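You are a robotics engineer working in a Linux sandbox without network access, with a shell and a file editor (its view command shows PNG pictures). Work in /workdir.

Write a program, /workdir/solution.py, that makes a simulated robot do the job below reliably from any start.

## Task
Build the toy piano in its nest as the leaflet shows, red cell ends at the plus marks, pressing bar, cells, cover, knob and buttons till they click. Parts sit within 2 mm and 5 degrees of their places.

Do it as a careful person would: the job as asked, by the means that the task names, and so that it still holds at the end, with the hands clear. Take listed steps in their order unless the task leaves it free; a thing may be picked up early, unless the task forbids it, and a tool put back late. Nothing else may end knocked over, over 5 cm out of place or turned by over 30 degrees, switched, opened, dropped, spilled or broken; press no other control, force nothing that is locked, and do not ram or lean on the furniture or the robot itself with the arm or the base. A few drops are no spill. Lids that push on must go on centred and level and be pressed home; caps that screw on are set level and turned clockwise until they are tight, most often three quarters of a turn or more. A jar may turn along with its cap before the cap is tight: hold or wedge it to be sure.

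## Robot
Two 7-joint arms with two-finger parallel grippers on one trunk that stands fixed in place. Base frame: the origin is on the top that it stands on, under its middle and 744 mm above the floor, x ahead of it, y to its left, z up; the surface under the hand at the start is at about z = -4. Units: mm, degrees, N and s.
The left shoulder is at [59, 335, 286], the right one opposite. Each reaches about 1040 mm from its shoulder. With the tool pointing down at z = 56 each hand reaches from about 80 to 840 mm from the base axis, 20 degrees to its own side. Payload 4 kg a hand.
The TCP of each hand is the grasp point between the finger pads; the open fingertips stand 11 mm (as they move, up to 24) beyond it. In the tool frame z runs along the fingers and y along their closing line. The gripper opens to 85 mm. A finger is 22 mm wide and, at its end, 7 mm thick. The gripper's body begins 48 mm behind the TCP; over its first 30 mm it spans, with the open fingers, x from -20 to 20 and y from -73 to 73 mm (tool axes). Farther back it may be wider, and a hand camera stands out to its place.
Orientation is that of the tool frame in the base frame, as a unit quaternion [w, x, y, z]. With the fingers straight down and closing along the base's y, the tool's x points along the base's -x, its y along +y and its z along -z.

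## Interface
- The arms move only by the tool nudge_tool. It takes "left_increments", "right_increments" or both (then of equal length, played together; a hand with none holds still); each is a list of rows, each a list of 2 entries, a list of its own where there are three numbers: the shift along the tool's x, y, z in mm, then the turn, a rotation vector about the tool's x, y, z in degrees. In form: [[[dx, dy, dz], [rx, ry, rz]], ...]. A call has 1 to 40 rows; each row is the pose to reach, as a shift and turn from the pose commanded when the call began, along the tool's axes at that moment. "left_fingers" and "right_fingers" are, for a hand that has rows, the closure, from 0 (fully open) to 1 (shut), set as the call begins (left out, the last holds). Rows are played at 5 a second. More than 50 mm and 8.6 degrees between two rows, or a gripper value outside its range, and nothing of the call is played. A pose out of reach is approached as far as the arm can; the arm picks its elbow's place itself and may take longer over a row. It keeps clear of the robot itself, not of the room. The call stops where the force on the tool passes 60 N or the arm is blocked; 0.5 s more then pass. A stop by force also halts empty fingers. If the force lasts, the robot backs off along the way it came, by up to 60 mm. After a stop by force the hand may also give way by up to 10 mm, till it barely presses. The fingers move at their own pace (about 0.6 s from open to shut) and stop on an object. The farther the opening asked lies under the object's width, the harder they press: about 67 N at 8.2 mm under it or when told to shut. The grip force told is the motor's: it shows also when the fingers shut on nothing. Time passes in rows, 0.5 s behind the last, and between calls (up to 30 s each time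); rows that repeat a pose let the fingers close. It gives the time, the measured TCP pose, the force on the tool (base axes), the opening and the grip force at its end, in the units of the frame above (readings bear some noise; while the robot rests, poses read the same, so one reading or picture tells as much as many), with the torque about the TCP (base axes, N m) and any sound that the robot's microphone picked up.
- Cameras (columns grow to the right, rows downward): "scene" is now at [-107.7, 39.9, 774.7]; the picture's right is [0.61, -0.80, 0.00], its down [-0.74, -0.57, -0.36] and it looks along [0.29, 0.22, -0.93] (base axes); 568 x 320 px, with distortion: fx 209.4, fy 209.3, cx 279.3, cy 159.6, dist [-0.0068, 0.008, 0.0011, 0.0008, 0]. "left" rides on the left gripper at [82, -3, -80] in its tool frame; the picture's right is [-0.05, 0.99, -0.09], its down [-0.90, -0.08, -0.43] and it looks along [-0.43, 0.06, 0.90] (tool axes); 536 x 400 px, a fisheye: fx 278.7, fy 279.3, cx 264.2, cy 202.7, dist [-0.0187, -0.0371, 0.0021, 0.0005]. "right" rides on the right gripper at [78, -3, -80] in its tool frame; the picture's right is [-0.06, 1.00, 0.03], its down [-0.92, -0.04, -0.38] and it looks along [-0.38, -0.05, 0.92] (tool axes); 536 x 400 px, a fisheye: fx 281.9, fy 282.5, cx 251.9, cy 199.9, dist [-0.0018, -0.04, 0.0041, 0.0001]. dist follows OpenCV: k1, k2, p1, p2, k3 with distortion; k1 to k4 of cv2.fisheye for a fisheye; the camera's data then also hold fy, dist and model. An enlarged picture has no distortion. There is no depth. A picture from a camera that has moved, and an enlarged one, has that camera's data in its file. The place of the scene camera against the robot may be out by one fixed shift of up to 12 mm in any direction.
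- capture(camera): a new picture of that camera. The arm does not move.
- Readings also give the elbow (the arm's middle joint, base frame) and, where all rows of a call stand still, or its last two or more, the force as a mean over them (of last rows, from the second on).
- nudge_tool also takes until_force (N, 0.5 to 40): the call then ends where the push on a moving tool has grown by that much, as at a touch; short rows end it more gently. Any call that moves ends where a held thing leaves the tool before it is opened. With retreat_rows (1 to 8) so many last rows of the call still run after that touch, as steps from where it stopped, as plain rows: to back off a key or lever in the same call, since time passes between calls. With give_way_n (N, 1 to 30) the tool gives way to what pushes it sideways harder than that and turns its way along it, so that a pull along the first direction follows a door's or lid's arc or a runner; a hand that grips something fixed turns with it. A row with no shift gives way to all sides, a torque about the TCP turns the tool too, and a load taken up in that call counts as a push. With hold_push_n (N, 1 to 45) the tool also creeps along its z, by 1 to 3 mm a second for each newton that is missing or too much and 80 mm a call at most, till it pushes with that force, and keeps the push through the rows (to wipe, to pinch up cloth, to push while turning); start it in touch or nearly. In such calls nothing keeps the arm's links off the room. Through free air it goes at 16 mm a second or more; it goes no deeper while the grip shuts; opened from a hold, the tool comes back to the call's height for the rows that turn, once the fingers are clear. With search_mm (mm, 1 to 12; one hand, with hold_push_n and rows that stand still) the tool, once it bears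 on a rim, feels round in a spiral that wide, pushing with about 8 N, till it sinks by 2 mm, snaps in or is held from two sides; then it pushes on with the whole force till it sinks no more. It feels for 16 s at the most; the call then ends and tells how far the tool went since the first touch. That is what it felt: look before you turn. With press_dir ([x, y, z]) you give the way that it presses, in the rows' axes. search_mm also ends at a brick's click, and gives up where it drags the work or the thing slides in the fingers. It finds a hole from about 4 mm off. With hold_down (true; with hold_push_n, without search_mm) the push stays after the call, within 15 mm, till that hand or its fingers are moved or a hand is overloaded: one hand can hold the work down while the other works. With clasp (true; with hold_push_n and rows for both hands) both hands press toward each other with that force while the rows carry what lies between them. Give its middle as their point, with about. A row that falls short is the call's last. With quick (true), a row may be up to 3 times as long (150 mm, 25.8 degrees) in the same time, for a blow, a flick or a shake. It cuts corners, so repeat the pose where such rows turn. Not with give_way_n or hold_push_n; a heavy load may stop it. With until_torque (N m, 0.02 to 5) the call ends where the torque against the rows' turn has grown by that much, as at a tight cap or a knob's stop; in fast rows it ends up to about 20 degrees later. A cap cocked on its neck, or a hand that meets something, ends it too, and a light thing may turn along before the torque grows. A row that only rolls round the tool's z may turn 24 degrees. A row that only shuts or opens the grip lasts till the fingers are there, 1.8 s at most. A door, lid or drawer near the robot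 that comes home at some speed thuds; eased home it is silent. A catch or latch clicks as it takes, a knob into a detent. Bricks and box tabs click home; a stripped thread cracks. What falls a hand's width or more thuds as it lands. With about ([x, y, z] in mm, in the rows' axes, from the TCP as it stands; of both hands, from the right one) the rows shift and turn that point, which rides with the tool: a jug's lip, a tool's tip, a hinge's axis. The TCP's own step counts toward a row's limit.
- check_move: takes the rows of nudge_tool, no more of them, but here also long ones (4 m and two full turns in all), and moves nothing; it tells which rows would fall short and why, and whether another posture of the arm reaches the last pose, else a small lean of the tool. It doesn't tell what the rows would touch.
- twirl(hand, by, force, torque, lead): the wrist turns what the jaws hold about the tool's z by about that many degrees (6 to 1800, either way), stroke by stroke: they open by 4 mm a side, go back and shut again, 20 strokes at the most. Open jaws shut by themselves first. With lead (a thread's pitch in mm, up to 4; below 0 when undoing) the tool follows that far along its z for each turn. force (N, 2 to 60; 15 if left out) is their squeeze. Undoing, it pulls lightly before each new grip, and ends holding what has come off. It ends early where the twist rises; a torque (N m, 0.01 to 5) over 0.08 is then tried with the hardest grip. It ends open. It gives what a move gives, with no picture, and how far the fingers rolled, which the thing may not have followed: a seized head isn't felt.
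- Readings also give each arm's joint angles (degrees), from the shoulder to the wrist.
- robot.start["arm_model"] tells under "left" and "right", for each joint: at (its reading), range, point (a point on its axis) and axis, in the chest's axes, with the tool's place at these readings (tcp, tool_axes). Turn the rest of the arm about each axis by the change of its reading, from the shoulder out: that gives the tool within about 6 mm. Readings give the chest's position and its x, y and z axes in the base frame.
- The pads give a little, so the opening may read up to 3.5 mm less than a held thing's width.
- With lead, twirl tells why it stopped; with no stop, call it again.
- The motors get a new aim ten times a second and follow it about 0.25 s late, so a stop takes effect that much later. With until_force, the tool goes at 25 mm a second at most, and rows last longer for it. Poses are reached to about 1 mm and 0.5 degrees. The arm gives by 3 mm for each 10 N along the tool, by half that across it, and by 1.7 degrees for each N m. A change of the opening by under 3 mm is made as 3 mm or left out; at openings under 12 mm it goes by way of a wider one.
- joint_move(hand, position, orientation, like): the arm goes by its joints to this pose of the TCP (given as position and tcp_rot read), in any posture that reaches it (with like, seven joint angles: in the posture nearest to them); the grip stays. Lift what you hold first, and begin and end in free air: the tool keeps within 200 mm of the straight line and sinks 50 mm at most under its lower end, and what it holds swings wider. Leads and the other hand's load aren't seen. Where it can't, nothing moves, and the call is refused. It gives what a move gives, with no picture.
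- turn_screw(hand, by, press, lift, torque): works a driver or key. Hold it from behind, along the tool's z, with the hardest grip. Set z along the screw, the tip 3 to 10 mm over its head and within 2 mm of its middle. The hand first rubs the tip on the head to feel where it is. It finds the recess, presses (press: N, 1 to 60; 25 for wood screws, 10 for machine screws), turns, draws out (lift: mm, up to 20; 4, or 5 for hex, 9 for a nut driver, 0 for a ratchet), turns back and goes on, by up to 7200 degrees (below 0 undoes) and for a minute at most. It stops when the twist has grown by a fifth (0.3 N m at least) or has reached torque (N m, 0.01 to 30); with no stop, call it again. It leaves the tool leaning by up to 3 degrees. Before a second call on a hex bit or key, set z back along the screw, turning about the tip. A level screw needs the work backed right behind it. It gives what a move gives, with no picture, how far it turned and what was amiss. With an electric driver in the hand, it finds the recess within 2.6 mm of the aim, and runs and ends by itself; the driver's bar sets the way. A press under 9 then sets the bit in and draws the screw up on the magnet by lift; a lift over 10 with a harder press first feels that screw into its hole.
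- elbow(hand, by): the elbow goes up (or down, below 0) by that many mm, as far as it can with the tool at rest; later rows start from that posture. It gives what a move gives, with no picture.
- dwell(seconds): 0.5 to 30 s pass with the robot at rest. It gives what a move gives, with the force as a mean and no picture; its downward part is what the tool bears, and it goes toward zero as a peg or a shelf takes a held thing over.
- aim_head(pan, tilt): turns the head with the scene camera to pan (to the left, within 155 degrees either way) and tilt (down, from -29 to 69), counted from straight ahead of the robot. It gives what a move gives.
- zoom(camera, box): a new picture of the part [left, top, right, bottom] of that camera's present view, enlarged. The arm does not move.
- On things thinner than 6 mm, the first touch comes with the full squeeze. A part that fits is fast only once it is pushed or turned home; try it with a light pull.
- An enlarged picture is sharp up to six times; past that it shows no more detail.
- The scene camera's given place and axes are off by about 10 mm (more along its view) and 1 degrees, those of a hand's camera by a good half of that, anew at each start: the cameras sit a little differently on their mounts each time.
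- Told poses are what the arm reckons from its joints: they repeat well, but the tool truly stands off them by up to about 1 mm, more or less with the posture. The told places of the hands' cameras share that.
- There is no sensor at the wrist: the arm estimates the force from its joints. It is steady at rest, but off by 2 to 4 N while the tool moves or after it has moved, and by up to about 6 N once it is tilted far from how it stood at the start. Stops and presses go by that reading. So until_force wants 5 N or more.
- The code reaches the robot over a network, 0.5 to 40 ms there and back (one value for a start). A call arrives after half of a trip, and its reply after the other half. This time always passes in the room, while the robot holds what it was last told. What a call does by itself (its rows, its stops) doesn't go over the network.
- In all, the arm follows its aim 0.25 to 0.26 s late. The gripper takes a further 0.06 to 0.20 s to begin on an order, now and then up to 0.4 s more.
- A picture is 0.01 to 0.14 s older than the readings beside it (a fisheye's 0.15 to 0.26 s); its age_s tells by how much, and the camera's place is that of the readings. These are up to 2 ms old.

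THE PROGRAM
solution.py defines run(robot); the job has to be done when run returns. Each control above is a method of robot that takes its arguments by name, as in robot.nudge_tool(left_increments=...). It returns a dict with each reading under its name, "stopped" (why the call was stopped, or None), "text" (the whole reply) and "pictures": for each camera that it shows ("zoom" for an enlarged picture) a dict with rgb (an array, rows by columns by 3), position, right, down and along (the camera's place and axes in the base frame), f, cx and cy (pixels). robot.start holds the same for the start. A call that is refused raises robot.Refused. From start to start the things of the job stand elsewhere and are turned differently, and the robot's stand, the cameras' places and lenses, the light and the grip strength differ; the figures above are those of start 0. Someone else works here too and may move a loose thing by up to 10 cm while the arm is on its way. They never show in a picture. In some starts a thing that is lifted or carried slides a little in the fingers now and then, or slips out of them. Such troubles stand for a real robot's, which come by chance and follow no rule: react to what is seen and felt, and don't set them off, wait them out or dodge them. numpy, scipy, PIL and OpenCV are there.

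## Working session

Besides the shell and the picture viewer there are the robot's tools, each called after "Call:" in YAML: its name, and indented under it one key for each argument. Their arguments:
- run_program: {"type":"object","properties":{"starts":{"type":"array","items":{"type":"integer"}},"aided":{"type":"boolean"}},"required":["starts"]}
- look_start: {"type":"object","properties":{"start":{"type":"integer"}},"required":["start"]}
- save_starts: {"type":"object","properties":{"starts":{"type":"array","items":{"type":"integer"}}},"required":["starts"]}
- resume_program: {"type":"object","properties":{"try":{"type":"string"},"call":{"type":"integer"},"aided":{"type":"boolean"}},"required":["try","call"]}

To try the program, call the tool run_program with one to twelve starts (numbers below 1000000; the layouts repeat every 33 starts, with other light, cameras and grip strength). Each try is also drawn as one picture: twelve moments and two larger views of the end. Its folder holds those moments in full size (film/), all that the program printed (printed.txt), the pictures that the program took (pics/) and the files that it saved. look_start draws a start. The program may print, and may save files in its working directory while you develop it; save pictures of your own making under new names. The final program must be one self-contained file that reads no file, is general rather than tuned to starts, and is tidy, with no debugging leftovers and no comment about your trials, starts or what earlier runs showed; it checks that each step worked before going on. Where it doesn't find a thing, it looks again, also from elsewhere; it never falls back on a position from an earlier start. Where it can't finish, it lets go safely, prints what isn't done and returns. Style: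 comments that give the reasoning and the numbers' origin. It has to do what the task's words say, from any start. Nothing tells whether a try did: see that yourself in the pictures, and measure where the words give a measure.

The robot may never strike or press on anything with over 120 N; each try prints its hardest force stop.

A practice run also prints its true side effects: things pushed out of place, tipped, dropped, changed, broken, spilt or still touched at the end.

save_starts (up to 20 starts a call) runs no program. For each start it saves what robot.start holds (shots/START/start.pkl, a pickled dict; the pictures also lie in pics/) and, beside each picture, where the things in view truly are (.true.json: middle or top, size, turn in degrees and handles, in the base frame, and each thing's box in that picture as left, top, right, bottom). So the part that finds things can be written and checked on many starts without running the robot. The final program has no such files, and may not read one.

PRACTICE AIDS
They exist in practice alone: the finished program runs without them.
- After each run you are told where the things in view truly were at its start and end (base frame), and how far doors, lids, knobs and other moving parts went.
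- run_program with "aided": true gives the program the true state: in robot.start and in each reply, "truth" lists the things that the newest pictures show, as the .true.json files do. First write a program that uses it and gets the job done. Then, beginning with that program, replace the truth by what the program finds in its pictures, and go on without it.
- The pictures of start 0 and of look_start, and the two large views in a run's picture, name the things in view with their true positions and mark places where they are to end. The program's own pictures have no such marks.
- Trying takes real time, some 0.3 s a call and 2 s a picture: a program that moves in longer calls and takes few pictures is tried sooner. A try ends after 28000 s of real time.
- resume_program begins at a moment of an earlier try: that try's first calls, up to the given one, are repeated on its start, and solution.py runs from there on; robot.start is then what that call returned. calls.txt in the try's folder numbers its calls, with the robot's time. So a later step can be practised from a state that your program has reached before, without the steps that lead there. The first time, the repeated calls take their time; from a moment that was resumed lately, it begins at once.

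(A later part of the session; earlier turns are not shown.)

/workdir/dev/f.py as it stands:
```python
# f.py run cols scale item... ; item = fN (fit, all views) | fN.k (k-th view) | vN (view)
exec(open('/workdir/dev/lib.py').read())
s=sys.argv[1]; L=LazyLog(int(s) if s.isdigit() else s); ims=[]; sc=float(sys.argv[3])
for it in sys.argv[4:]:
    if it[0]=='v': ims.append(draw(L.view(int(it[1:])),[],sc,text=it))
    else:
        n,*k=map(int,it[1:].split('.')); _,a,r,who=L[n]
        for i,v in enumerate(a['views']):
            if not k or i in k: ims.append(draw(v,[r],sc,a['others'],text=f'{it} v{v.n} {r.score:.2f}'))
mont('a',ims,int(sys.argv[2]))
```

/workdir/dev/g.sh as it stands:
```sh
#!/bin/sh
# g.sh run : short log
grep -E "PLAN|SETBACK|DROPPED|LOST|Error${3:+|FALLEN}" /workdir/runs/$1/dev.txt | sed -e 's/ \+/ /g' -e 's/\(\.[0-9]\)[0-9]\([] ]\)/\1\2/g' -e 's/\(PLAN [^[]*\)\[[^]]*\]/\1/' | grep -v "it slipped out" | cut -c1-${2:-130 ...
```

Call:
run_program:
  starts: [277,278,279,280,281,282,283,284,285,286,287]
  aided: true

```text
start 277: the program ran to its end; ended at 1241 s after 707 calls; force stops 0; side effects: none; picture: runs/066_start277/film.png
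truly, at the start (base frame, mm): contact board middle [456.0, 446.0, 13.0], turned -91.0 degrees; dome strip middle [511.0, 439.0, 14.0], turned -98.0 degrees; red piano key middle [354.0, 868.0, 9.0], turned -107.0 degrees; orange piano key middle [634.0, 708.0, 5.0], turned 11.0 degrees; yellow piano key middle [508.0, 812.0, 9.0], turned 26.0 degrees; green piano key middle [362.0, 689.0, 9.0], turned 56.0 degrees; teal piano key middle [176.0, 702.0, 5.0], turned 141.0 degrees; blue piano key middle [320.0, 799.0, 9.0], turned -94.0 degrees; purple piano key middle [485.0, 952.0, 5.0], turned 110.0 degrees; pink piano key middle [474.0, 665.0, 9.0], turned -88.0 degrees; large speaker middle [472.0, 167.0, 11.0], turned 32.0 degrees; key bar middle [544.0, 438.0, 16.0], turned 80.0 degrees; dry cell middle [392.0, 174.0, 11.0], turned -38.0 degrees; dry cell middle [369.0, 139.0, 15.0], turned -106.0 degrees; dry cell middle [371.0, 20.0, 11.0], turned -14.0 degrees; piano cover middle [84.0, 164.0, 21.0], turned -163.0 degrees
truly, at the end (base frame, mm): contact board middle [273.0, 473.0, 12.0], turned 82.0 degrees; dome strip middle [272.0, 473.0, 17.0], turned 82.0 degrees; red piano key middle [313.0, 563.0, 28.0], turned -98.0 degrees; orange piano key middle [309.0, 536.0, 28.0], turned -98.0 degrees; yellow piano key middle [305.0, 509.0, 28.0], turned -98.0 degrees; green piano key middle [302.0, 482.0, 28.0], turned -98.0 degrees; teal piano key middle [298.0, 455.0, 28.0], turned -98.0 degrees; blue piano key middle [294.0, 429.0, 28.0], turned -98.0 degrees; purple piano key middle [290.0, 402.0, 28.0], turned -98.0 degrees; pink piano key middle [286.0, 375.0, 28.0], turned -98.0 degrees; large speaker middle [392.0, 550.0, 15.0], turned 38.0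 degrees; key bar middle [342.0, 463.0, 38.0], turned -98.0 degrees; dry cell middle [386.0, 492.0, 20.0], turned -98.0 degrees; dry cell middle [379.0, 440.0, 20.0], turned -98.0 degrees; dry cell middle [372.0, 388.0, 20.0], turned -98.0 degrees; piano cover middle [361.0, 460.0, 47.0], turned -98.0 degrees
The piano is built.

start 278: the program ran to its end; ended at 1740 s after 924 calls; force stops 1, the hardest at 60 N; side effects: none; picture: runs/066_start278/film.png
truly, at the start (base frame, mm): contact board middle [434.0, 30.0, 12.0], turned 85.0 degrees; dome strip middle [484.0, 24.0, 13.0], turned -91.0 degrees; red piano key middle [425.0, 419.0, 8.0], turned -80.0 degrees; orange piano key middle [412.0, 463.0, 8.0], turned -102.0 degrees; yellow piano key middle [286.0, 344.0, 8.0], turned 76.0 degrees; green piano key middle [280.0, 477.0, 8.0], turned 99.0 degrees; teal piano key middle [287.0, 417.0, 8.0], turned -88.0 degrees; blue piano key middle [86.0, 189.0, 4.0], turned -45.0 degrees; purple piano key middle [326.0, 281.0, 8.0], turned -95.0 degrees; pink piano key middle [593.0, 304.0, 4.0], turned -133.0 degrees; large speaker middle [547.0, -239.0, 4.0], turned 63.0 degrees; key bar middle [549.0, 19.0, 10.0], turned 93.0 degrees; dry cell middle [417.0, -177.0, 10.0], turned 58.0 degrees; dry cell middle [346.0, -321.0, 10.0], turned 177.0 degrees; dry cell middle [376.0, -403.0, 9.0], turned 65.0 degrees; piano cover middle [226.0, -233.0, 20.0], turned 81.0 degrees
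truly, at the end (base frame, mm): contact board middle [252.0, 53.0, 11.0], turned 87.0 degrees; dome strip middle [252.0, 54.0, 16.0], turned -93.0 degrees; red piano key middle [283.0, 147.0, 27.0], turned -93.0 degrees; orange piano key middle [282.0, 120.0, 27.0], turned -94.0 degrees; yellow piano key middle [281.0, 92.0, 27.0], turned -92.0 degrees; green piano key middle [279.0, 66.0, 27.0], turned -93.0 degrees; teal piano key middle [278.0, 39.0, 27.0], turned -93.0 degrees; blue piano key middle [277.0, 12.0, 27.0], turned -93.0 degrees; purple piano key middle [275.0, -16.0, 27.0], turned -93.0 degrees; pink piano key middle [274.0, -42.0, 27.0], turned -93.0 degrees; large speaker middle [364.0, 141.0, 14.0], turned -61.0 degrees; key bar middle [322.0, 50.0, 37.0], turned -93.0 degrees; dry cell middle [363.0, 83.0, 19.0], turned -93.0 degrees; piano cover middle [341.0, 49.0, 46.0], turned -93.0 degrees; volume knob middle [344.0, -42.0, 53.0], turned 11.0 degrees; red tune button middle [311.0, 89.0, 53.0], turned 26.0 degrees
key bar: it is not where it was thought to be
key bar: it is not where it was thought to be
key bar: it does not click
key bar: it does not click
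cell 3: it does not lie as it was seen
cell 3: it is not where it was thought to be
The piano is built.

start 279: the program ran to its end; ended at 1349 s after 781 calls; force stops 0; side effects: none; picture: runs/066_start279/film.png
truly, at the start (base frame, mm): contact board middle [474.0, 182.0, 11.0], turned 82.0 degrees; dome strip middle [525.0, 175.0, 12.0], turned -98.0 degrees; red piano key middle [195.0, 359.0, 3.0], turned -161.0 degrees; orange piano key middle [393.0, 614.0, 7.0], turned -98.0 degrees; yellow piano key middle [357.0, 547.0, 7.0], turned -97.0 degrees; green piano key middle [479.0, 403.0, 7.0], turned 50.0 degrees; teal piano key middle [491.0, 557.0, 7.0], turned -131.0 degrees; blue piano key middle [447.0, 502.0, 7.0], turned 93.0 degrees; purple piano key middle [416.0, 736.0, 3.0], turned 98.0 degrees; pink piano key middle [247.0, 733.0, 3.0], turned 110.0 degrees; large speaker middle [499.0, -348.0, 3.0], turned 139.0 degrees; key bar middle [583.0, 159.0, 14.0], turned 78.0 degrees; dry cell middle [469.0, -2.0, 10.0], turned -130.0 degrees; dry cell middle [408.0, -136.0, 10.0], turned -117.0 degrees; dry cell middle [354.0, -245.0, 9.0], turned -111.0 degrees; piano cover middle [197.0, -79.0, 20.0], turned -96.0 degrees
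truly, at the end (base frame, mm): contact board middle [283.0, 208.0, 10.0], turned 82.0 degrees; dome strip middle [283.0, 208.0, 17.0], turned -98.0 degrees; red piano key middle [325.0, 304.0, 28.0], turned -98.0 degrees; orange piano key middle [321.0, 276.0, 28.0], turned -98.0 degrees; yellow piano key middle [317.0, 247.0, 28.0], turned -98.0 degrees; green piano key middle [313.0, 218.0, 28.0], turned -98.0 degrees; teal piano key middle [309.0, 190.0, 28.0], turned -98.0 degrees; blue piano key middle [305.0, 161.0, 28.0], turned -98.0 degrees; purple piano key middle [301.0, 133.0, 28.0], turned -98.0 degrees; pink piano key middle [298.0, 104.0, 28.0], turned -98.0 degrees; key bar middle [357.0, 198.0, 38.0], turned 82.0 degrees; dry cell middle [389.0, 119.0, 19.0], turned -98.0 degrees; dry cell middle [404.0, 229.0, 19.0], turned -98.0 degrees; piano cover middle [377.0, 195.0, 47.0], turned -98.0 degrees; volume knob middle [372.0, 98.0, 55.0], turned -165.0 degrees; red tune button middle [349.0, 241.0, 55.0], turned -138.0 degrees
cell 2: it slipped out of the fingers
cell 3: it slipped out of the fingers
cover: it does not click
The piano is built.

start 280: the program ran to its end; ended at 1567 s after 836 calls; force stops 0; side effects: none; picture: runs/066_start280/film.png
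truly, at the start (base frame, mm): contact board middle [336.0, 426.0, 9.0], turned -85.0 degrees; dome strip middle [381.0, 431.0, 10.0], turned -79.0 degrees; red piano key middle [124.0, 644.0, 5.0], turned -62.0 degrees; orange piano key middle [191.0, 797.0, 5.0], turned 56.0 degrees; yellow piano key middle [427.0, 805.0, 1.0], turned 6.0 degrees; green piano key middle [237.0, 715.0, 5.0], turned 122.0 degrees; teal piano key middle [55.0, 808.0, 5.0], turned -89.0 degrees; blue piano key middle [175.0, 905.0, 5.0], turned -55.0 degrees; purple piano key middle [115.0, 693.0, 5.0], turned -71.0 degrees; pink piano key middle [66.0, 733.0, 5.0], turned 119.0 degrees; large speaker middle [445.0, 10.0, 5.0], turned 54.0 degrees; key bar middle [426.0, 440.0, 12.0], turned -79.0 degrees; dry cell middle [252.0, 228.0, 2.0], turned 82.0 degrees; dry cell middle [274.0, 110.0, 2.0], turned -73.0 degrees; dry cell middle [395.0, 48.0, 11.0], turned -73.0 degrees; piano cover middle [139.0, 81.0, 17.0], turned -74.0 degrees
truly, at the end (base frame, mm): contact board middle [153.0, 382.0, 8.0], turned -77.0 degrees; dome strip middle [153.0, 382.0, 13.0], turned -77.0 degrees; red piano key middle [158.0, 479.0, 24.0], turned -77.0 degrees; orange piano key middle [164.0, 453.0, 24.0], turned -77.0 degrees; yellow piano key middle [170.0, 427.0, 24.0], turned -77.0 degrees; green piano key middle [176.0, 401.0, 24.0], turned -77.0 degrees; teal piano key middle [182.0, 375.0, 24.0], turned -77.0 degrees; blue piano key middle [188.0, 349.0, 24.0], turned -77.0 degrees; purple piano key middle [194.0, 323.0, 24.0], turned -77.0 degrees; pink piano key middle [200.0, 297.0, 24.0], turned -77.0 degrees; large speaker middle [236.0, 495.0, 11.0], turned 144.0 degrees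; key bar middle [220.0, 398.0, 34.0], turned 103.0 degrees; dry cell middle [262.0, 390.0, 16.0], turned -77.0 degrees; dry cell middle [273.0, 340.0, 16.0], turned -76.0 degrees; dry cell middle [250.0, 440.0, 16.0], turned -76.0 degrees; piano cover middle [238.0, 402.0, 42.0], turned -77.0 degrees
speaker: it slipped out of the fingers
cell 1: it does not lie as it was seen
The piano is built.

start 281: the program ran to its end; ended at 1496 s after 829 calls; force stops 0; side effects: none; picture: runs/066_start281/film.png
truly, at the start (base frame, mm): contact board middle [436.0, -183.0, 9.0], turned 96.0 degrees; dome strip middle [487.0, -171.0, 10.0], turned -81.0 degrees; red piano key middle [380.0, 160.0, 5.0], turned -84.0 degrees; orange piano key middle [216.0, 179.0, 5.0], turned 12.0 degrees; yellow piano key middle [559.0, 137.0, 1.0], turned -162.0 degrees; green piano key middle [421.0, 58.0, 5.0], turned -171.0 degrees; teal piano key middle [344.0, 237.0, 5.0], turned -77.0 degrees; blue piano key middle [294.0, 309.0, 1.0], turned 116.0 degrees; purple piano key middle [232.0, 18.0, 5.0], turned 99.0 degrees; pink piano key middle [238.0, 72.0, 5.0], turned 91.0 degrees; large speaker middle [685.0, -473.0, 1.0], turned -34.0 degrees; key bar middle [536.0, -172.0, 12.0], turned -89.0 degrees; dry cell middle [485.0, -350.0, 8.0], turned -100.0 degrees; dry cell middle [486.0, -470.0, 8.0], turned -92.0 degrees; dry cell middle [469.0, -542.0, 8.0], turned 98.0 degrees; piano cover middle [285.0, -498.0, 18.0], turned -80.0 degrees
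truly, at the end (base frame, mm): contact board middle [250.0, -193.0, 8.0], turned -80.0 degrees; dome strip middle [249.0, -193.0, 15.0], turned 99.0 degrees; red piano key middle [261.0, -90.0, 26.0], turned -81.0 degrees; orange piano key middle [266.0, -118.0, 26.0], turned -81.0 degrees; yellow piano key middle [271.0, -146.0, 26.0], turned -80.0 degrees; green piano key middle [275.0, -174.0, 26.0], turned -81.0 degrees; teal piano key middle [280.0, -202.0, 26.0], turned -81.0 degrees; blue piano key middle [285.0, -230.0, 26.0], turned -81.0 degrees; purple piano key middle [290.0, -258.0, 26.0], turned -81.0 degrees; pink piano key middle [295.0, -287.0, 26.0], turned -80.0 degrees; large speaker middle [344.0, -77.0, 12.0], turned 99.0 degrees; key bar middle [322.0, -181.0, 36.0], turned -80.0 degrees; dry cell middle [376.0, -246.0, 17.0], turned -81.0 degrees; dry cell middle [357.0, -137.0, 17.0], turned -80.0 degrees; dry cell middle [366.0, -192.0, 17.0], turned -80.0 degrees; piano cover middle [342.0, -177.0, 45.0], turned -81.0 degrees
speaker: it slipped out of the fingers
cover: it does not lie as it was seen
The piano is built.

start 282: the program ran to its end; ended at 1093 s after 658 calls; force stops 0; side effects: none; picture: runs/066_start282/film.png
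truly, at the start (base frame, mm): contact board middle [502.0, 357.0, 9.0], turned 77.0 degrees; dome strip middle [551.0, 344.0, 10.0], turned -104.0 degrees; red piano key middle [742.0, 579.0, 2.0], turned 164.0 degrees; orange piano key middle [158.0, 423.0, 2.0], turned -43.0 degrees; yellow piano key middle [357.0, 692.0, 6.0], turned 168.0 degrees; green piano key middle [529.0, 586.0, 6.0], turned 90.0 degrees; teal piano key middle [510.0, 674.0, 6.0], turned -129.0 degrees; blue piano key middle [254.0, 705.0, 2.0], turned 144.0 degrees; purple piano key middle [544.0, 755.0, 6.0], turned 101.0 degrees; pink piano key middle [422.0, 776.0, 6.0], turned 102.0 degrees; large speaker middle [539.0, 83.0, 1.0], turned 57.0 degrees; key bar middle [592.0, 315.0, 12.0], turned 72.0 degrees; dry cell middle [360.0, 107.0, 11.0], turned 76.0 degrees; dry cell middle [372.0, 62.0, 8.0], turned -10.0 degrees; dry cell middle [321.0, -52.0, 11.0], turned 76.0 degrees; piano cover middle [187.0, 100.0, 17.0], turned 59.0 degrees
truly, at the end (base frame, mm): contact board middle [320.0, 402.0, 8.0], turned -104.0 degrees; dome strip middle [319.0, 402.0, 13.0], turned 76.0 degrees; red piano key middle [367.0, 484.0, 24.0], turned -104.0 degrees; orange piano key middle [361.0, 459.0, 24.0], turned -104.0 degrees; yellow piano key middle [354.0, 434.0, 24.0], turned -104.0 degrees; green piano key middle [348.0, 409.0, 24.0], turned -105.0 degrees; teal piano key middle [342.0, 383.0, 24.0], turned -105.0 degrees; blue piano key middle [335.0, 358.0, 24.0], turned -104.0 degrees; purple piano key middle [329.0, 333.0, 24.0], turned -105.0 degrees; pink piano key middle [322.0, 307.0, 24.0], turned -105.0 degrees; large speaker middle [441.0, 464.0, 12.0], turned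 -139.0 degrees; key bar middle [384.0, 386.0, 33.0], turned 76.0 degrees; dry cell middle [417.0, 360.0, 16.0], turned -104.0 degrees; dry cell middle [430.0, 409.0, 16.0], turned -105.0 degrees; dry cell middle [405.0, 311.0, 16.0], turned -104.0 degrees; piano cover middle [402.0, 381.0, 42.0], turned -104.0 degrees
The piano is built.

start 283: the program ran to its end; ended at 1106 s after 665 calls; force stops 0; side effects: none; picture: runs/066_start283/film.png
truly, at the start (base frame, mm): contact board middle [461.0, 250.0, 12.0], turned 94.0 degrees; dome strip middle [508.0, 246.0, 13.0], turned -93.0 degrees; red piano key middle [333.0, 659.0, 8.0], turned -89.0 degrees; orange piano key middle [410.0, 741.0, 4.0], turned -114.0 degrees; yellow piano key middle [431.0, 528.0, 8.0], turned 29.0 degrees; green piano key middle [416.0, 446.0, 8.0], turned 75.0 degrees; teal piano key middle [636.0, 621.0, 4.0], turned -116.0 degrees; blue piano key middle [473.0, 616.0, 8.0], turned 22.0 degrees; purple piano key middle [331.0, 584.0, 8.0], turned -109.0 degrees; pink piano key middle [301.0, 520.0, 8.0], turned -112.0 degrees; large speaker middle [413.0, -164.0, 10.0], turned -173.0 degrees; key bar middle [556.0, 254.0, 15.0], turned 85.0 degrees; dry cell middle [324.0, -38.0, 5.0], turned -126.0 degrees; dry cell middle [407.0, -54.0, 10.0], turned -168.0 degrees; dry cell middle [332.0, -208.0, 5.0], turned -40.0 degrees; piano cover middle [206.0, -19.0, 20.0], turned -81.0 degrees
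truly, at the end (base frame, mm): contact board middle [280.0, 275.0, 11.0], turned 85.0 degrees; dome strip middle [280.0, 275.0, 16.0], turned -95.0 degrees; red piano key middle [314.0, 365.0, 27.0], turned -96.0 degrees; orange piano key middle [312.0, 339.0, 27.0], turned -96.0 degrees; yellow piano key middle [309.0, 312.0, 27.0], turned -96.0 degrees; green piano key middle [307.0, 286.0, 27.0], turned -96.0 degrees; teal piano key middle [305.0, 259.0, 27.0], turned -96.0 degrees; blue piano key middle [302.0, 233.0, 27.0], turned -96.0 degrees; purple piano key middle [300.0, 206.0, 27.0], turned -96.0 degrees; pink piano key middle [297.0, 179.0, 27.0], turned -96.0 degrees; key bar middle [348.0, 268.0, 37.0], turned -95.0 degrees; piano cover middle [367.0, 266.0, 45.0], turned -95.0 degrees; volume knob middle [366.0, 177.0, 52.0], turned -138.0 degrees; red tune button middle [339.0, 307.0, 52.0], turned 160.0 degrees; yellow tune button middle [335.0, 269.0, 52.0], turned -73.0 degrees; green tune button middle [332.0, 231.0, 52.0], turned -126.0 degrees
The piano is built.

start 284: the program ran to its end; ended at 1077 s after 648 calls; force stops 0; side effects: none; picture: runs/066_start284/film.png
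truly, at the start (base frame, mm): contact board middle [536.0, 343.0, 12.0], turned 74.0 degrees; dome strip middle [581.0, 335.0, 14.0], turned -103.0 degrees; red piano key middle [478.0, 746.0, 9.0], turned 18.0 degrees; orange piano key middle [606.0, 656.0, 9.0], turned -89.0 degrees; yellow piano key middle [541.0, 554.0, 9.0], turned 59.0 degrees; green piano key middle [413.0, 633.0, 9.0], turned 115.0 degrees; teal piano key middle [564.0, 826.0, 5.0], turned -103.0 degrees; blue piano key middle [267.0, 713.0, 5.0], turned 10.0 degrees; purple piano key middle [724.0, 592.0, 5.0], turned 85.0 degrees; pink piano key middle [421.0, 576.0, 9.0], turned 78.0 degrees; large speaker middle [605.0, 31.0, 5.0], turned 39.0 degrees; key bar middle [627.0, 333.0, 16.0], turned -102.0 degrees; dry cell middle [340.0, 131.0, 6.0], turned 78.0 degrees; dry cell middle [418.0, 44.0, 16.0], turned 77.0 degrees; dry cell middle [333.0, -116.0, 5.0], turned -39.0 degrees; piano cover middle [235.0, 75.0, 23.0], turned -92.0 degrees
truly, at the end (base frame, mm): contact board middle [342.0, 391.0, 12.0], turned 76.0 degrees; dome strip middle [342.0, 391.0, 19.0], turned 76.0 degrees; red piano key middle [395.0, 485.0, 30.0], turned -104.0 degrees; orange piano key middle [388.0, 456.0, 30.0], turned -104.0 degrees; yellow piano key middle [381.0, 428.0, 30.0], turned -104.0 degrees; green piano key middle [374.0, 399.0, 30.0], turned -104.0 degrees; teal piano key middle [367.0, 370.0, 30.0], turned -104.0 degrees; blue piano key middle [361.0, 342.0, 30.0], turned -104.0 degrees; purple piano key middle [354.0, 313.0, 30.0], turned -104.0 degrees; pink piano key middle [347.0, 285.0, 30.0], turned -104.0 degrees; large speaker middle [478.0, 462.0, 16.0], turned -19.0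 degrees; key bar middle [415.0, 374.0, 41.0], turned 77.0 degrees; dry cell middle [440.0, 291.0, 21.0], turned -103.0 degrees; dry cell middle [466.0, 401.0, 21.0], turned -103.0 degrees; dry cell middle [453.0, 346.0, 21.0], turned -103.0 degrees; piano cover middle [436.0, 369.0, 50.0], turned -103.0 degrees
red button: it does not lie as it was seen
red button: it is not where it was thought to be
The piano is built.

start 285: the program ran to its end; ended at 1225 s after 699 calls; force stops 0; side effects: none; picture: runs/066_start285/film.png
truly, at the start (base frame, mm): contact board middle [461.0, 130.0, 7.0], turned 81.0 degrees; dome strip middle [512.0, 128.0, 8.0], turned -96.0 degrees; red piano key middle [644.0, 442.0, 0.0], turned -170.0 degrees; orange piano key middle [359.0, 474.0, 3.0], turned -5.0 degrees; yellow piano key middle [594.0, 638.0, 0.0], turned -56.0 degrees; green piano key middle [533.0, 516.0, 3.0], turned 59.0 degrees; teal piano key middle [359.0, 346.0, 3.0], turned -111.0 degrees; blue piano key middle [691.0, 349.0, 0.0], turned -105.0 degrees; purple piano key middle [482.0, 375.0, 3.0], turned 104.0 degrees; pink piano key middle [189.0, 438.0, 0.0], turned -34.0 degrees; large speaker middle [427.0, -249.0, 5.0], turned 4.0 degrees; key bar middle [563.0, 105.0, 10.0], turned 88.0 degrees; dry cell middle [304.0, -70.0, 0.0], turned -95.0 degrees; dry cell middle [381.0, -187.0, 10.0], turned -100.0 degrees; dry cell middle [328.0, -371.0, 0.0], turned 145.0 degrees; piano cover middle [162.0, -142.0, 17.0], turned -100.0 degrees
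truly, at the end (base frame, mm): contact board middle [276.0, 145.0, 7.0], turned 83.0 degrees; dome strip middle [277.0, 146.0, 13.0], turned -97.0 degrees; red piano key middle [316.0, 241.0, 24.0], turned -97.0 degrees; orange piano key middle [313.0, 213.0, 24.0], turned -97.0 degrees; yellow piano key middle [309.0, 185.0, 24.0], turned -97.0 degrees; green piano key middle [306.0, 156.0, 24.0], turned -96.0 degrees; teal piano key middle [303.0, 128.0, 24.0], turned -96.0 degrees; blue piano key middle [299.0, 100.0, 24.0], turned -97.0 degrees; purple piano key middle [296.0, 71.0, 24.0], turned -97.0 degrees; pink piano key middle [292.0, 42.0, 24.0], turned -97.0 degrees; large speaker middle [401.0, 229.0, 10.0], turned -3.0 degrees; key bar middle [349.0, 137.0, 34.0], turned -97.0 degrees; dry cell middle [389.0, 113.0, 15.0], turned -97.0 degrees; dry cell middle [395.0, 168.0, 15.0], turned -97.0 degrees; dry cell middle [382.0, 58.0, 16.0], turned -97.0 degrees; piano cover middle [370.0, 134.0, 43.0], turned -97.0 degrees
The piano is built.

start 286: the program ran to its end; ended at 1178 s after 677 calls; force stops 0; side effects: none; picture: runs/066_start286/film.png
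truly, at the start (base frame, mm): contact board middle [445.0, -68.0, 6.0], turned 88.0 degrees; dome strip middle [497.0, -67.0, 8.0], turned -91.0 degrees; red piano key middle [596.0, 240.0, -1.0], turned 64.0 degrees; orange piano key middle [473.0, 254.0, 3.0], turned 177.0 degrees; yellow piano key middle [340.0, 163.0, 3.0], turned -77.0 degrees; green piano key middle [295.0, 261.0, 3.0], turned 84.0 degrees; teal piano key middle [307.0, 323.0, 3.0], turned 91.0 degrees; blue piano key middle [422.0, 363.0, 3.0], turned -44.0 degrees; purple piano key middle [106.0, 142.0, -1.0], turned 27.0 degrees; pink piano key middle [398.0, 450.0, -1.0], turned 123.0 degrees; large speaker middle [643.0, -499.0, -2.0], turned 45.0 degrees; key bar middle [549.0, -68.0, 9.0], turned 80.0 degrees; dry cell middle [401.0, -288.0, 5.0], turned -176.0 degrees; dry cell middle [362.0, -367.0, 5.0], turned -164.0 degrees; dry cell middle [304.0, -430.0, -1.0], turned -16.0 degrees; piano cover middle [177.0, -373.0, 15.0], turned -93.0 degrees
truly, at the end (base frame, mm): contact board middle [254.0, -62.0, 5.0], turned 88.0 degrees; dome strip middle [254.0, -62.0, 11.0], turned 89.0 degrees; red piano key middle [285.0, 36.0, 22.0], turned -91.0 degrees; orange piano key middle [284.0, 8.0, 22.0], turned -92.0 degrees; yellow piano key middle [284.0, -20.0, 22.0], turned -92.0 degrees; green piano key middle [283.0, -48.0, 22.0], turned -91.0 degrees; teal piano key middle [283.0, -76.0, 22.0], turned -91.0 degrees; blue piano key middle [282.0, -104.0, 22.0], turned -91.0 degrees; purple piano key middle [281.0, -132.0, 22.0], turned -91.0 degrees; pink piano key middle [281.0, -161.0, 22.0], turned -91.0 degrees; large speaker middle [369.0, 32.0, 9.0], turned 26.0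 degrees; key bar middle [327.0, -64.0, 32.0], turned 89.0 degrees; dry cell middle [366.0, -137.0, 15.0], turned -91.0 degrees; dry cell middle [369.0, -28.0, 14.0], turned -91.0 degrees; dry cell middle [368.0, -83.0, 14.0], turned -92.0 degrees; piano cover middle [347.0, -64.0, 41.0], turned -91.0 degrees
contact board: it slipped out of the fingers
The piano is built.

start 287: the program ran to its end; ended at 1009 s after 419 calls; force stops 0; side effects: none; picture: runs/066_start287/film.png
truly, at the start (base frame, mm): contact board middle [406.0, 284.0, 12.0], turned -94.0 degrees; dome strip middle [461.0, 289.0, 14.0], turned -86.0 degrees; red piano key middle [164.0, 602.0, 8.0], turned 81.0 degrees; orange piano key middle [128.0, 197.0, 4.0], turned -153.0 degrees; yellow piano key middle [308.0, 667.0, 8.0], turned -86.0 degrees; green piano key middle [324.0, 546.0, 8.0], turned -31.0 degrees; teal piano key middle [163.0, 491.0, 8.0], turned -96.0 degrees; blue piano key middle [143.0, 684.0, 8.0], turned -101.0 degrees; purple piano key middle [306.0, 617.0, 8.0], turned 96.0 degrees; pink piano key middle [437.0, 579.0, 4.0], turned 19.0 degrees; large speaker middle [535.0, 13.0, 4.0], turned 68.0 degrees; key bar middle [509.0, 274.0, 15.0], turned 100.0 degrees; dry cell middle [381.0, 126.0, 5.0], turned 177.0 degrees; dry cell middle [411.0, -60.0, 11.0], turned -135.0 degrees; dry cell middle [313.0, -71.0, 5.0], turned -122.0 degrees; piano cover middle [165.0, -75.0, 21.0], turned -77.0 degrees
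truly, at the end (base frame, mm): contact board middle [406.0, 289.0, 12.0], turned -95.0 degrees; dome strip middle [461.0, 289.0, 14.0], turned -86.0 degrees; red piano key middle [164.0, 602.0, 8.0], turned 81.0 degrees; orange piano key middle [128.0, 197.0, 4.0], turned -153.0 degrees; yellow piano key middle [308.0, 667.0, 8.0], turned -86.0 degrees; green piano key middle [324.0, 546.0, 8.0], turned -31.0 degrees; teal piano key middle [163.0, 491.0, 8.0], turned -96.0 degrees; blue piano key middle [143.0, 684.0, 8.0], turned -101.0 degrees; purple piano key middle [306.0, 617.0, 8.0], turned 96.0 degrees; pink piano key middle [437.0, 579.0, 4.0], turned 19.0 degrees; large speaker middle [535.0, 13.0, 4.0], turned 68.0 degrees; key bar middle [509.0, 274.0, 15.0], turned 100.0 degrees; dry cell middle [381.0, 126.0, 5.0], turned 177.0 degrees; dry cell middle [411.0, -60.0, 11.0], turned -135.0 degrees; dry cell middle [313.0, -71.0, 5.0], turned -122.0 degrees; piano cover middle [165.0, -75.0, 21.0], turned -77.0 degrees
contact board: the fingers closed to 17.9 mm with 1 N on a part 21.5 mm wide
contact board: the fingers closed to 17.9 mm with 0 N on a part 21.5 mm wide
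contact board: the fingers closed to 17.9 mm with 0 N on a part 21.5 mm wide
contact board: the fingers closed to 18.4 mm with 0 N on a part 21.5 mm wide
contact board: the fingers closed to 17.9 mm with 0 N on a part 21.5 mm wide
contact board: it is not where it was thought to be
contact board: it does not lie as it was seen
contact board: it does not lie as it was seen
contact board: it does not lie as it was seen
contact board: it is not where it was thought to be
contact board: it does not lie as it was seen
contact board: it does not lie as it was seen
contact board: the fingers closed to 17.6 mm with 0 N on a part 21.5 mm wide
contact board: it does not lie as it was seen
contact board: the fingers closed to 18.4 mm with 0 N on a part 21.5 mm wide
Stopped, as the contact board could not be fitted. Not fitted: contact board, dome strip, red key, orange key, yellow key, green key, teal key, blue key, purple key, pink key, key bar, speaker, cell 1, cell 2, cell 3, cover, purple knob, red button, yellow button, green button.
```

```bash
cd /workdir && dev/g.sh 066_start287 170 1 | head -50; grep -n "TRY" runs/066_start287/dev.txt | head -3; awk '/TRY/{n++} n==1' runs/066_start287/dev.txt | cut -c1-220 | head -40
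```

```text
 175.8 PLAN contact board  tilt 0 right Grip [-14 0] 22 0 0 30 sp8 loc [ -0. 119. 4.] yaw 172 sl -0 lean -0 
 187.7 SETBACK contact board: the fingers closed to 17.9 mm with 1 N on a part 21.5 mm wide
 194.4 PLAN contact board  tilt 1 right Grip [14 0] 22 0 0 43 sp8 loc [ -0. 122. 5.] yaw 172 sl 27 lean 0 
 208.3 SETBACK contact board: the fingers closed to 17.9 mm with 0 N on a part 21.5 mm wide
 217.7 PLAN contact board  tilt 1 right Grip [14 0] 22 0 13 54 sp8 loc [ 1. 122. 5.] yaw 171 sl 4 lean -1 
 228.0 SETBACK contact board: the fingers closed to 17.9 mm with 0 N on a part 21.5 mm wide
 232.8 PLAN contact board  tilt 1 right Grip [-14 0] 22 0 13 62 sp8 loc [ 1. 121. 5.] yaw 172 sl 4 lean -1 
 247.6 SETBACK contact board: the fingers closed to 18.4 mm with 0 N on a part 21.5 mm wide
 252.4 PLAN contact board  tilt 0 right Grip [14 0] 22 0 20 82 sp8 loc [ 1. 121. 5.] yaw 171 sl 6 lean -0 
 262.8 SETBACK contact board: the fingers closed to 17.9 mm with 0 N on a part 21.5 mm wide
 288.8 FALLEN #84 contact board [34, 33, 32] sc 0.2 n 781 [407.2 281.9 7.3] up [-0.0 0.0 -1. ] cpu 4 [([408.0, 283.0, 12.0], 0)]
 288.8 SETBACK contact board: it is not where it was thought to be
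 316.1 FALLEN #91 contact board [40, 39, 38] sc 0.4 n 1455 [408.4 283.2 3.7] up [-0. 0.0 1. ] cpu 4 [([408.0, 283.0, 12.0], 0)]
 316.1 PLAN contact board  tilt 3 left Pinch [0. 0. 0.8] 22 90 20 37 sp8 loc [ 2. 122. -11.] yaw 171 sl 0 lean 3 
 328.8 SETBACK contact board: it does not lie as it was seen
 344.9 FALLEN #99 contact board [44, 43, 42] sc 0.3 n 1457 [408.6 283.2 3.1] up [0. 0.0 1. ] cpu 5 [([408.0, 283.0, 12.0], 0)]
 344.9 PLAN contact board  tilt 3 left Pinch [-14. 0. 0.8] 22 90 20 44 sp8 loc [ 2. 123. -11.] yaw 171 sl -0 lean 3 
 357.5 SETBACK contact board: it does not lie as it was seen
 373.6 FALLEN #107 contact board [48, 47, 46] sc 0.4 n 1518 [407.3 283.0 6.2] up [ 0.0 -0.0 1. ] cpu 5 [([408.0, 283.0, 12.0], 0)]
 373.6 PLAN contact board  tilt 4 right Pinch [14. 0. 0.8] 22 -90 20 47 sp8 loc [ 2. 121. -8.] yaw 171 sl -0 lean 4 
 403.6 SETBACK contact board: it does not lie as it was seen
 433.9 FALLEN #115 contact board [52, 51, 50] sc 0.2 n 781 [407.3 281.6 7.5] up [-0.0 0.0 -1. ] cpu 5 [([408.0, 283.0, 12.0], 0)]
 433.9 SETBACK contact board: it is not where it was thought to be
 581.4 FALLEN #139 contact board [75, 74, 73] sc 0.3 n 1457 [408.6 283.2 3.8] up [-0. 0.0 1. ] cpu 5 [([408.0, 283.0, 12.0], 0)]
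 581.4 PLAN contact board  tilt 3 left Pinch [28. 0. 0.8] 22 90 20 51 sp8 loc [ 2. 123. -11.] yaw 171 sl -0 lean 3 
 594.6 SETBACK contact board: it does not lie as it was seen
 610.7 FALLEN #147 contact board [79, 78, 77] sc 0.4 n 1457 [407.9 282.8 4.9] up [ 0.0 -0.2 0.9] cpu 5 [([408.0, 283.0, 12.0], 0)]
 610.7 PLAN contact board  tilt 17 left Pinch [0. 0. 0.8] 22 90 0 66 sp8 loc [ 3. 122. -10.] yaw 171 sl 0 lean -1 
 658.0 FALLEN #155 contact board [83, 82, 81] sc 0.4 n 1433 [406.3 286.6 5.9] up [-0.0 0.0 1. ] cpu 5 [([406.0, 287.0, 12.0], 0)]
 658.0 PLAN contact board  tilt 3 right Grip [-14 0] 22 0 20 104 sp8 loc [ -1. 121. -9.] yaw 171 sl 6 lean -3 
 687.5 SETBACK contact board: it does not lie as it was seen
 714.3 FALLEN #163 contact board [87, 86, 85] sc 0.2 n 769 [405.8 287.3 7.4] up [-0.0 0.0 -1. ] cpu 5 [([406.0, 287.0, 12.0], 0)]
 714.3 PLAN contact board  tilt 175 right Pinch [0. 0. 0.8] 22 90 0 95 sp8 loc [ -2. 120. -7.] yaw 171 sl 0 lean 5 
 781.5 SETBACK contact board: the fingers closed to 17.6 mm with 0 N on a part 21.5 mm wide
 843.1 FALLEN #171 contact board [91, 90, 89] sc 0.4 n 1423 [405.5 284.6 6.7 ] up [ 0. -0.0 1. ] cpu 5 [([406.0, 285.0, 12.0], 0)]
 843.1 PLAN contact board  tilt 3 right Grip [7 0] 22 0 20 125 sp8 loc [ 1. 120. -8.] yaw 171 sl 6 lean 3 
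 870.6 SETBACK contact board: it does not lie as it was seen
 901.6 FALLEN #179 contact board [95, 94, 93] sc 0.3 n 765 [405.5 283.4 7.6] up [-0.0 0.0 -1. ] cpu 5 [([406.0, 285.0, 12.0], 0)]
 901.6 PLAN contact board  tilt 175 right Pinch [14. 0. 0.8] 22 90 0 106 sp8 loc [ 2. 119. -7.] yaw 171 sl -0 lean 5 
 964.3 SETBACK contact board: the fingers closed to 18.4 mm with 0 N on a part 21.5 mm wide
 991.7 SETBACK Stopped, as the contact board could not be fitted. Not fitted: contact board, dome strip, red key, orange key, yellow key, green key, teal key, blue key, p
120: 153.6 TRY ck62 contact board 
145: 190.1 TRY ck75 contact board 
167: 210.7 TRY ck85 contact board 
 153.6 TRY ck62 contact board 
 160.3    c63 nudge l fly<park<travel 18  p [531.1, 402.8, 288.6] F [-2.5, -1.6, 0.3] o 85.1 0.0 q [-11, 24, 6, 80, -12, 78, 97]  
 164.4    c64 nudge l fly<park<travel 18  p [139.3, 781.5, 310.3] F [-1.2, -3.2, -1.7] o 85.1 0.0 q [-57, 22, 35, 81, -13, 80, 105]  
 170.2    c65 nudge r fly<travel<look_from 22  p [601.7, -284.1, 238.7] F [-0.1, -2.5, -1.2] o 85.1 0.0 q [4, 29, 1, 82, -3, 61, 9]  
 175.8    c66 nudge r fly<travel<look_from 22  p [405.7, 241.7, 186.1] F [-1.2, -1.4, 0.1] o 85.1 0.1 q [47, 46, -18, 63, 9, 59, 18]  
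 175.8  view 22 right look_from<inspect<advance
 175.8   spot 22 contact board 0.69[405 285] 0.69[405 285]
 175.8   spot 22 key bar 0.49[506 275] 0.45[506 275]
 175.8   spot 22 dome strip 0.64[459 290] 0.51[459 290]
 175.8   spot 22 contact board 0.69[405 285]
 175.8   fit#47 best_fit<best_fit<inspect [22] sc 0.86 n 440 d [ 0.33 -0.02  6.18] [ 0.07 -0.   -0.  ] s 0.975
 175.8 PLAN contact board [404.96 285.22  18.31] tilt 0 right Grip [-14   0] 22 0 0 30 sp8 loc [ -0. 119.   4.] yaw 172 sl -0 lean -0 
 181.1    c68 nudge r fly<travel<take 9  p [404.6, 271.7, 84.1] F [0.6, -0.5, 0.3] o 29.6 0.0 q [56, 67, -14, 35, 13, 79, 21]  
 183.0    c69 nudge r move<feel<take 7 {'until_force': 8.0} p [403.7, 271.3, 59.6] F [1.9, -3.5, -0.8] o 29.6 0.0 q [56, 68, -14, 37, 14, 76, 20]  
 183.0  view 23 right take<advance<install
 183.0   fit#49 take<advance<install [22, 23] sc 0.62 n 855 d [ 0.   -0.   -0.19] [-0. -0.  0.] s 0.975
 183.0   fit#50 best_fit<best_fit<take [22, 23] sc 0.60 n 1002 d [ 1.48 -0.26 -0.01] [ 2.71  2.02 -0.12] s 0.975
 183.0   fit#51 best_fit<best_fit<second_opinion [22, 23] sc 0.67 n 853 d [ 0.67 -0.03  0.11] [-0.27  0.26 -0.14] s 0.975
 183.0   fit#52 take<advance<install [23] sc 0.98 n 413 d [ 0.06 -0.03  0.07] [ 0.   -0.03 -0.01] s 0.975
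 184.7    c71 nudge r move<feel<take 5 {'until_force': 8.0} p [404.3, 273.3, 45.3] F [1.9, -2.7, 1.3] o 29.6 0.2 q [56, 69, -14, 37, 14, 74, 20]  
 186.4    c72 nudge r move<feel<take 6 {'until_force': 8.0} p [405.1, 272.6, 36.2] F [1.3, -1.7, -0.3] o 29.6 0.2 q [56, 70, -14, 38, 14, 73, 20]  
 187.7    c73 nudge r grip<close_on<take 3  p [404.8, 273.7, 36.7] F [1.0, -1.8, 2.0] o 17.9 0.9 q [56, 70, -14, 38, 14, 73, 20]  
 187.7 SETBACK contact board: the fingers closed to 17.9 mm with 1 N on a part 21.5 mm wide
 188.8    c74 nudge r grip<release<let_go 3  p [404.7, 272.9, 36.9] F [-0.3, -1.8, 2.6] o 20.8 0.0 q [56, 70, -14, 38, 14, 73, 20]  
 190.1    c75 nudge r release<let_go<install 4  p [404.4, 273.1, 60.9] F [1.6, -2.4, -2.1] o 21.1 0.1 q [56, 68, -14, 37, 14, 76, 20]  
```

```bash
cd /workdir && python dev/f.py 066_start287 3 0.85 f47 f51 f52 && sed -n 1,120p runs/066_start287/dev.txt | grep -E "fit#|PARTS|contact board" | cut -c1-200 | tail -32; sed -n 76,192p src/i_find.py
```

```text
  14.2   fit#1 base_from_hand<calibrate<run [0] sc 0.86 n 2489 d [-0.69  0.6   0.  ] [0.15 0.09 0.29] s 0.953
  17.8   fit#3 base_from_hand<calibrate<run [1] sc 0.84 n 2333 d [ 0.65 -1.34  0.  ] [0.24 0.29 0.17] s 0.944
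  21.5   fit#5 base_from_hand<calibrate<run [2] sc 0.81 n 2523 d [-0.16  1.06  0.  ] [0.51 0.1  0.19] s 0.944
  23.3   fit#7 calibrate<run<run [3] sc 0.83 n 444 d [-3.52  0.63  7.97] [0. 0. 0.] s 1.000
  23.3   fit#8 calibrate<run<run [3] sc 0.69 n 444 d [-0.09  0.02 -0.1 ] [0. 0. 0.] s 1.000
  24.9   fit#10 calibrate<run<run [4] sc 0.86 n 440 d [-3.11  0.72  5.1 ] [0. 0. 0.] s 1.000
  24.9   fit#11 calibrate<run<run [4] sc 0.66 n 442 d [-0.33 -0.07 -0.31] [0. 0. 0.] s 1.000
  26.2   fit#13 calibrate<run<run [5] sc 0.86 n 440 d [-3.37  0.65  6.61] [0. 0. 0.] s 1.000
  26.2   fit#14 calibrate<run<run [5] sc 0.71 n 442 d [-0.02 -0.01 -0.17] [0. 0. 0.] s 1.000
  27.6   fit#16 calibrate<run<run [6] sc 0.83 n 446 d [-3.36  0.56  8.97] [0. 0. 0.] s 1.000
  27.6   fit#17 calibrate<run<run [6] sc 0.67 n 446 d [-0.18  0.06 -0.02] [0. 0. 0.] s 1.000
  47.0   fit#19 base_from_hand<calibrate<run [7] sc 0.83 n 2421 d [-0.55 -0.64  0.  ] [-0.12  0.23  0.09] s 1.001
  51.2   fit#21 base_from_hand<calibrate<run [8] sc 0.86 n 2299 d [ 0.52 -0.55  0.  ] [-0.02  0.21 -0.1 ] s 1.009
  52.9   fit#23 calibrate<run<run [9] sc 1.00 n 440 d [-3.39 -0.22 15.62] [0. 0. 0.] s 1.000
  52.9   fit#24 calibrate<run<run [9] sc 0.97 n 442 d [-0.07 -0.02 -0.  ] [0. 0. 0.] s 1.000
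  54.3   fit#26 calibrate<run<run [10] sc 1.00 n 438 d [-3.66 -0.2  15.82] [0. 0. 0.] s 1.000
  54.3   fit#27 calibrate<run<run [10] sc 0.98 n 438 d [ 0.   -0.01 -0.03] [0. 0. 0.] s 1.000
  65.2   fit#29 sheet_at<read_leaflet<run [11] sc 1.00 n 957 d [-0.31 -3.57  0.  ] [0.   0.   0.37] s 0.936
  65.2   fit#30 sheet_at<read_leaflet<run [11] sc 0.98 n 957 d [-0.18  0.76  1.67] [-0.55  0.94 -0.5 ] s 0.934
  65.2   fit#31 sheet_at<read_leaflet<run [11] sc 0.71 n 957 d [-1.24 -3.66  0.  ] [0.   0.   0.37] s 0.938
  65.2   fit#32 sheet_at<read_leaflet<run [11] sc 0.65 n 957 d [0.29 0.36 0.62] [-0.55  0.25 -0.16] s 0.934
  65.2   fit#33 sheet_at<read_leaflet<run [11] sc 0.65 n 957 d [-0.96 -3.5   0.  ] [0.  0.  0.3] s 0.938
  65.2   fit#34 sheet_at<read_leaflet<run [11] sc 0.60 n 957 d [0.35 0.94 1.64] [-0.88  0.83 -0.45] s 0.931
  69.0   spot 12 contact board 0.72[405 287]
 153.6 PARTS ['contact board', 'dome strip', 'red key', 'orange key', 'yellow key', 'green key', 'teal key', 'blue key', 'purple key', 'pink key', 'key bar', 'speaker', 'cell 1', 'cell 2', 'cell 3', '
 153.6 TRY ck62 contact board 
        return part.hue + np.sum(weights * wrap(view.hsv[..., 0] - part.hue)) / (weights.sum() + 1)
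    return None


def freedom(kind, across, up, angle):
    """Doubts for a fit, without the turn that a round part does not show."""
    return across, across, up, angle * (kind is not CELL), angle, angle * (kind.repeat != ROUND), 0


def best_fit(kind, body, views, doubt, others=(), **options):
    """Like fit; for the plain bar, slid to where its ends are; for the limp strip, with the bend that suits it best."""
    if kind is BAR:
        rough = fit(body, views, doubt, others, **options)
        # Its shadow makes it seem rolled by up to 9 degrees where it lies flat.
        roll = (np.degrees(np.arctan2(*rough.pose[2, 1:3])) + 45) % 90 - 45
        if abs(roll) < 10:
            rough, doubt = turned(rough, turn(X * -roll)), np.multiply(doubt, (1, 1, 1, 0, 1, 1, 1))
        # Its sides match anywhere along it, so only its ends and holes count here.
        ends = [fit(Body(body.shape.crosswise(0.05), rough.pose @ shift(X * x), rough.scale), views,
                    (0.7, 0.3, 0, 0, 0, 0, 0), others, widths=(0.5, 0.3, 0.2)) for x in span(10, 1)]
        best = max(ends, key=lambda end: (end.score - 0.4) * end.count - 0.5 * gap(end.pose, body.pose)[0])
        return fit(replace(rough, pose=best.pose), views, doubt, others, widths=(0.5, 0.3, 0.2))
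    if kind is not STRIP:
        return fit(body, views, doubt, others, **options)

    @cache
    def bent(curl):
        return fit(replace(body, shape=strip_shape(curl)), views, doubt, others, **options)

    curl = max(range(-30, 31, 5), key=lambda curl: bent(curl).score)
    return max((bent(curl + more) for more in range(-2, 3)), key=lambda found: found.score)


def second_opinion(kind, body, start, spread, views, doubt, others=()):
    """A poor fit may have caught on the wrong edges; a wider search from the start replaces it if that is clearly better."""
    if body.score > 0.85:
        return body
    other = best_fit(kind, shaken(start, views, spread), views, doubt, others, widths=(0.8, 0.5, 0.3, 0.2))
    return other if other.score > body.score + 0.04 else body


def pinned_down(kind, body, view):
    """The body fitted to one view, from a place good to 3 mm across the line of sight.

    Its height stays, and its scale takes up the error in that.
    """
    swing = 0 if kind.repeat == ROUND else min(np.degrees(6 / kind.size), 9)
    lean = min(600 / kind.size, 10)
    doubt, widths = (5, 5, 0, lean * (kind is not CELL), lean, swing, 0.03), (1.2, 0.8, 0.5, 0.3, 0.2)
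    found = [fit(centred(body), [view], doubt, widths=widths,
                 search=(span(3, 1), span(3, 1), 0, 0, 0, np.unique(swing * span(1, 0.25)), 0))]
    if kind.long:
        slid = fit(replace(found[0], shape=body.shape.crosswise(0.85)), [view], (30, 0, 0, 0, 0, 0, 0.03), widths=(0.8, 0.5),
                   search=(span(35, 0.5), 0, 0, 0, 0, 0, span(0.03, 0.005)))
        found = [fit(centred(rough), [view], doubt, widths=widths[1:])
                 for rough in (replace(slid, shape=body.shape), between_ends(body, view))]
    found = [replace(body, score=body.score * marks_found(kind, body, [view], (0.5, 0.5, 0, 0, 0, 0, 0))) for body in found]
    return max(found, key=lambda body: body.score)


def between_ends(body, view):
    """The long body with each end sought by itself: the shadow beside it can mislead by its whole width."""
    edges, half = visible_edges(body, view), body.shape.rows[:, 0].max()
    x = edges.points[:, 0] / half
    slopes = np.stack([view.project(body.world(edges.points + axis))[0] - edges.uv for axis in (X, Y)], axis=-1)
    grid = np.dstack(np.meshgrid(span(36, 0.75), span(21, 0.75)))
    ends = []
    for chosen in (x < -0.85, x > 0.85):
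        end = replace(edges, uv=edges.uv[chosen], normal=edges.normal[chosen], mm_per_px=edges.mm_per_px[chosen])
        scores = closeness(end, slopes[chosen] @ grid.reshape(-1, 2).T, 0.8).sum(0).reshape(grid.shape[:2])
        ends.append([grid[row, column] for (column, row), _ in peaks_of(np.float32(scores), 25, 4)])
    pairs = np.array([(a, b) for a, b in itertools.product(*ends)])
    moves = pairs.mean(1).T + x[:, None, None] * (pairs[:, 1] - pairs[:, 0]).T / 2
    scores = (1 + 3 * (np.abs(x) > 0.85)) @ closeness(edges, slopes @ moves, 0.8) * (np.ptp(pairs[..., 0], axis=1) < 0.08 * half)
    a, b = (body.world((side * half + dx, dy, 0)) for side, (dx, dy) in zip((-1, 1), pairs[np.argmax(scores)]))
    return replace(body, pose=flat(*(a + b) / 2, np.degrees(np.arctan2(*(b - a)[1::-1]))), scale=np.linalg.norm(b - a) / 2 / half)


def marks_found(kind, body, views, doubt, others=()):
    """Any long shadow has two straight sides; the ends, holes, pads and domes of both halves tell a long part."""
    result = 1.0
    if kind.long:
        marks = body.shape.crosswise(0.05)
        for half in (marks.only(marks.rows[:, 0] < 0), marks.only(marks.rows[:, 0] > 0)):
            shown = max(np.mean(view.sees(body.world(half.rows[:, :3]))) for view in views)
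            found = fit(replace(body, shape=half), views, doubt, others, widths=(doubt[0], 0.4, 0.2))
            result *= shown * found.score + (1 - shown) * 0.55
    return result


def spot(view, part, table, scale, middle, reach, hints=()):
    """The things in the view that look like that part; true ones score 0.4 or more."""
    found, kind = [], part.kind
    for rough in outlines(view, kind, part.hue, table + 12 * part.astray, scale, middle, reach) + list(hints):
        if rough.score > 0.25 and view.sees(rough.middle[None])[0]:
            body = pinned_down(kind, rough, view)
            if part.astray and body.score < 0.55:
                # A part that has fallen may lie on any face, so its colour and rough outline have to do.
                body = replace(rough, score=0.45 + 0.2 * body.score)
            likeness = min(rough.score / 0.65, 1) * purity(view, kind, part.hue, body)
            score = body.score * likeness ** (0.5 if kind.long or part.astray else 1)
            if score > 0.2:
                found.append(replace(body, score=score, scale=scale, hue=hue_of(view, body, part)))
    return found


def racked_bar(rough, views, table):
    """The bar, from a view from above and a slanting one. Each of its ends is on its rail, or has come off it onto the table."""
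    found, sight = [], rough.middle - views[0].eye
    for height, pitch in ((BAR.rest, 0), (8, 4), (8, -4), (0, 0)):
        origin = rough.pose[:3, 3] + sight * (table + height - rough.pose[2, 3]) / sight[2]
        body = replace(rough, pose=flat(*origin, yaw_of(rough.pose)) @ turn(Y * pitch))
        body = fit(sighted(body, views[0]), views, (0, 1, 2, 0, 1, 0.5, 0), widths=(0.8, 0.5, 0.3),
                   search=(0, span(3, 0.5), span(4, 0.5), 0, span(1.5, 0.25), span(1, 0.25), 0))
        found.append(best_fit(BAR, centred(body), views, freedom(BAR, 1, 1, 1), widths=(0.5, 0.3, 0.2)))
    return max(found, key=lambda body: body.score * marks_found(BAR, body, views, (0.5, 0.5, 0, 0, 0, 0, 0)))
```

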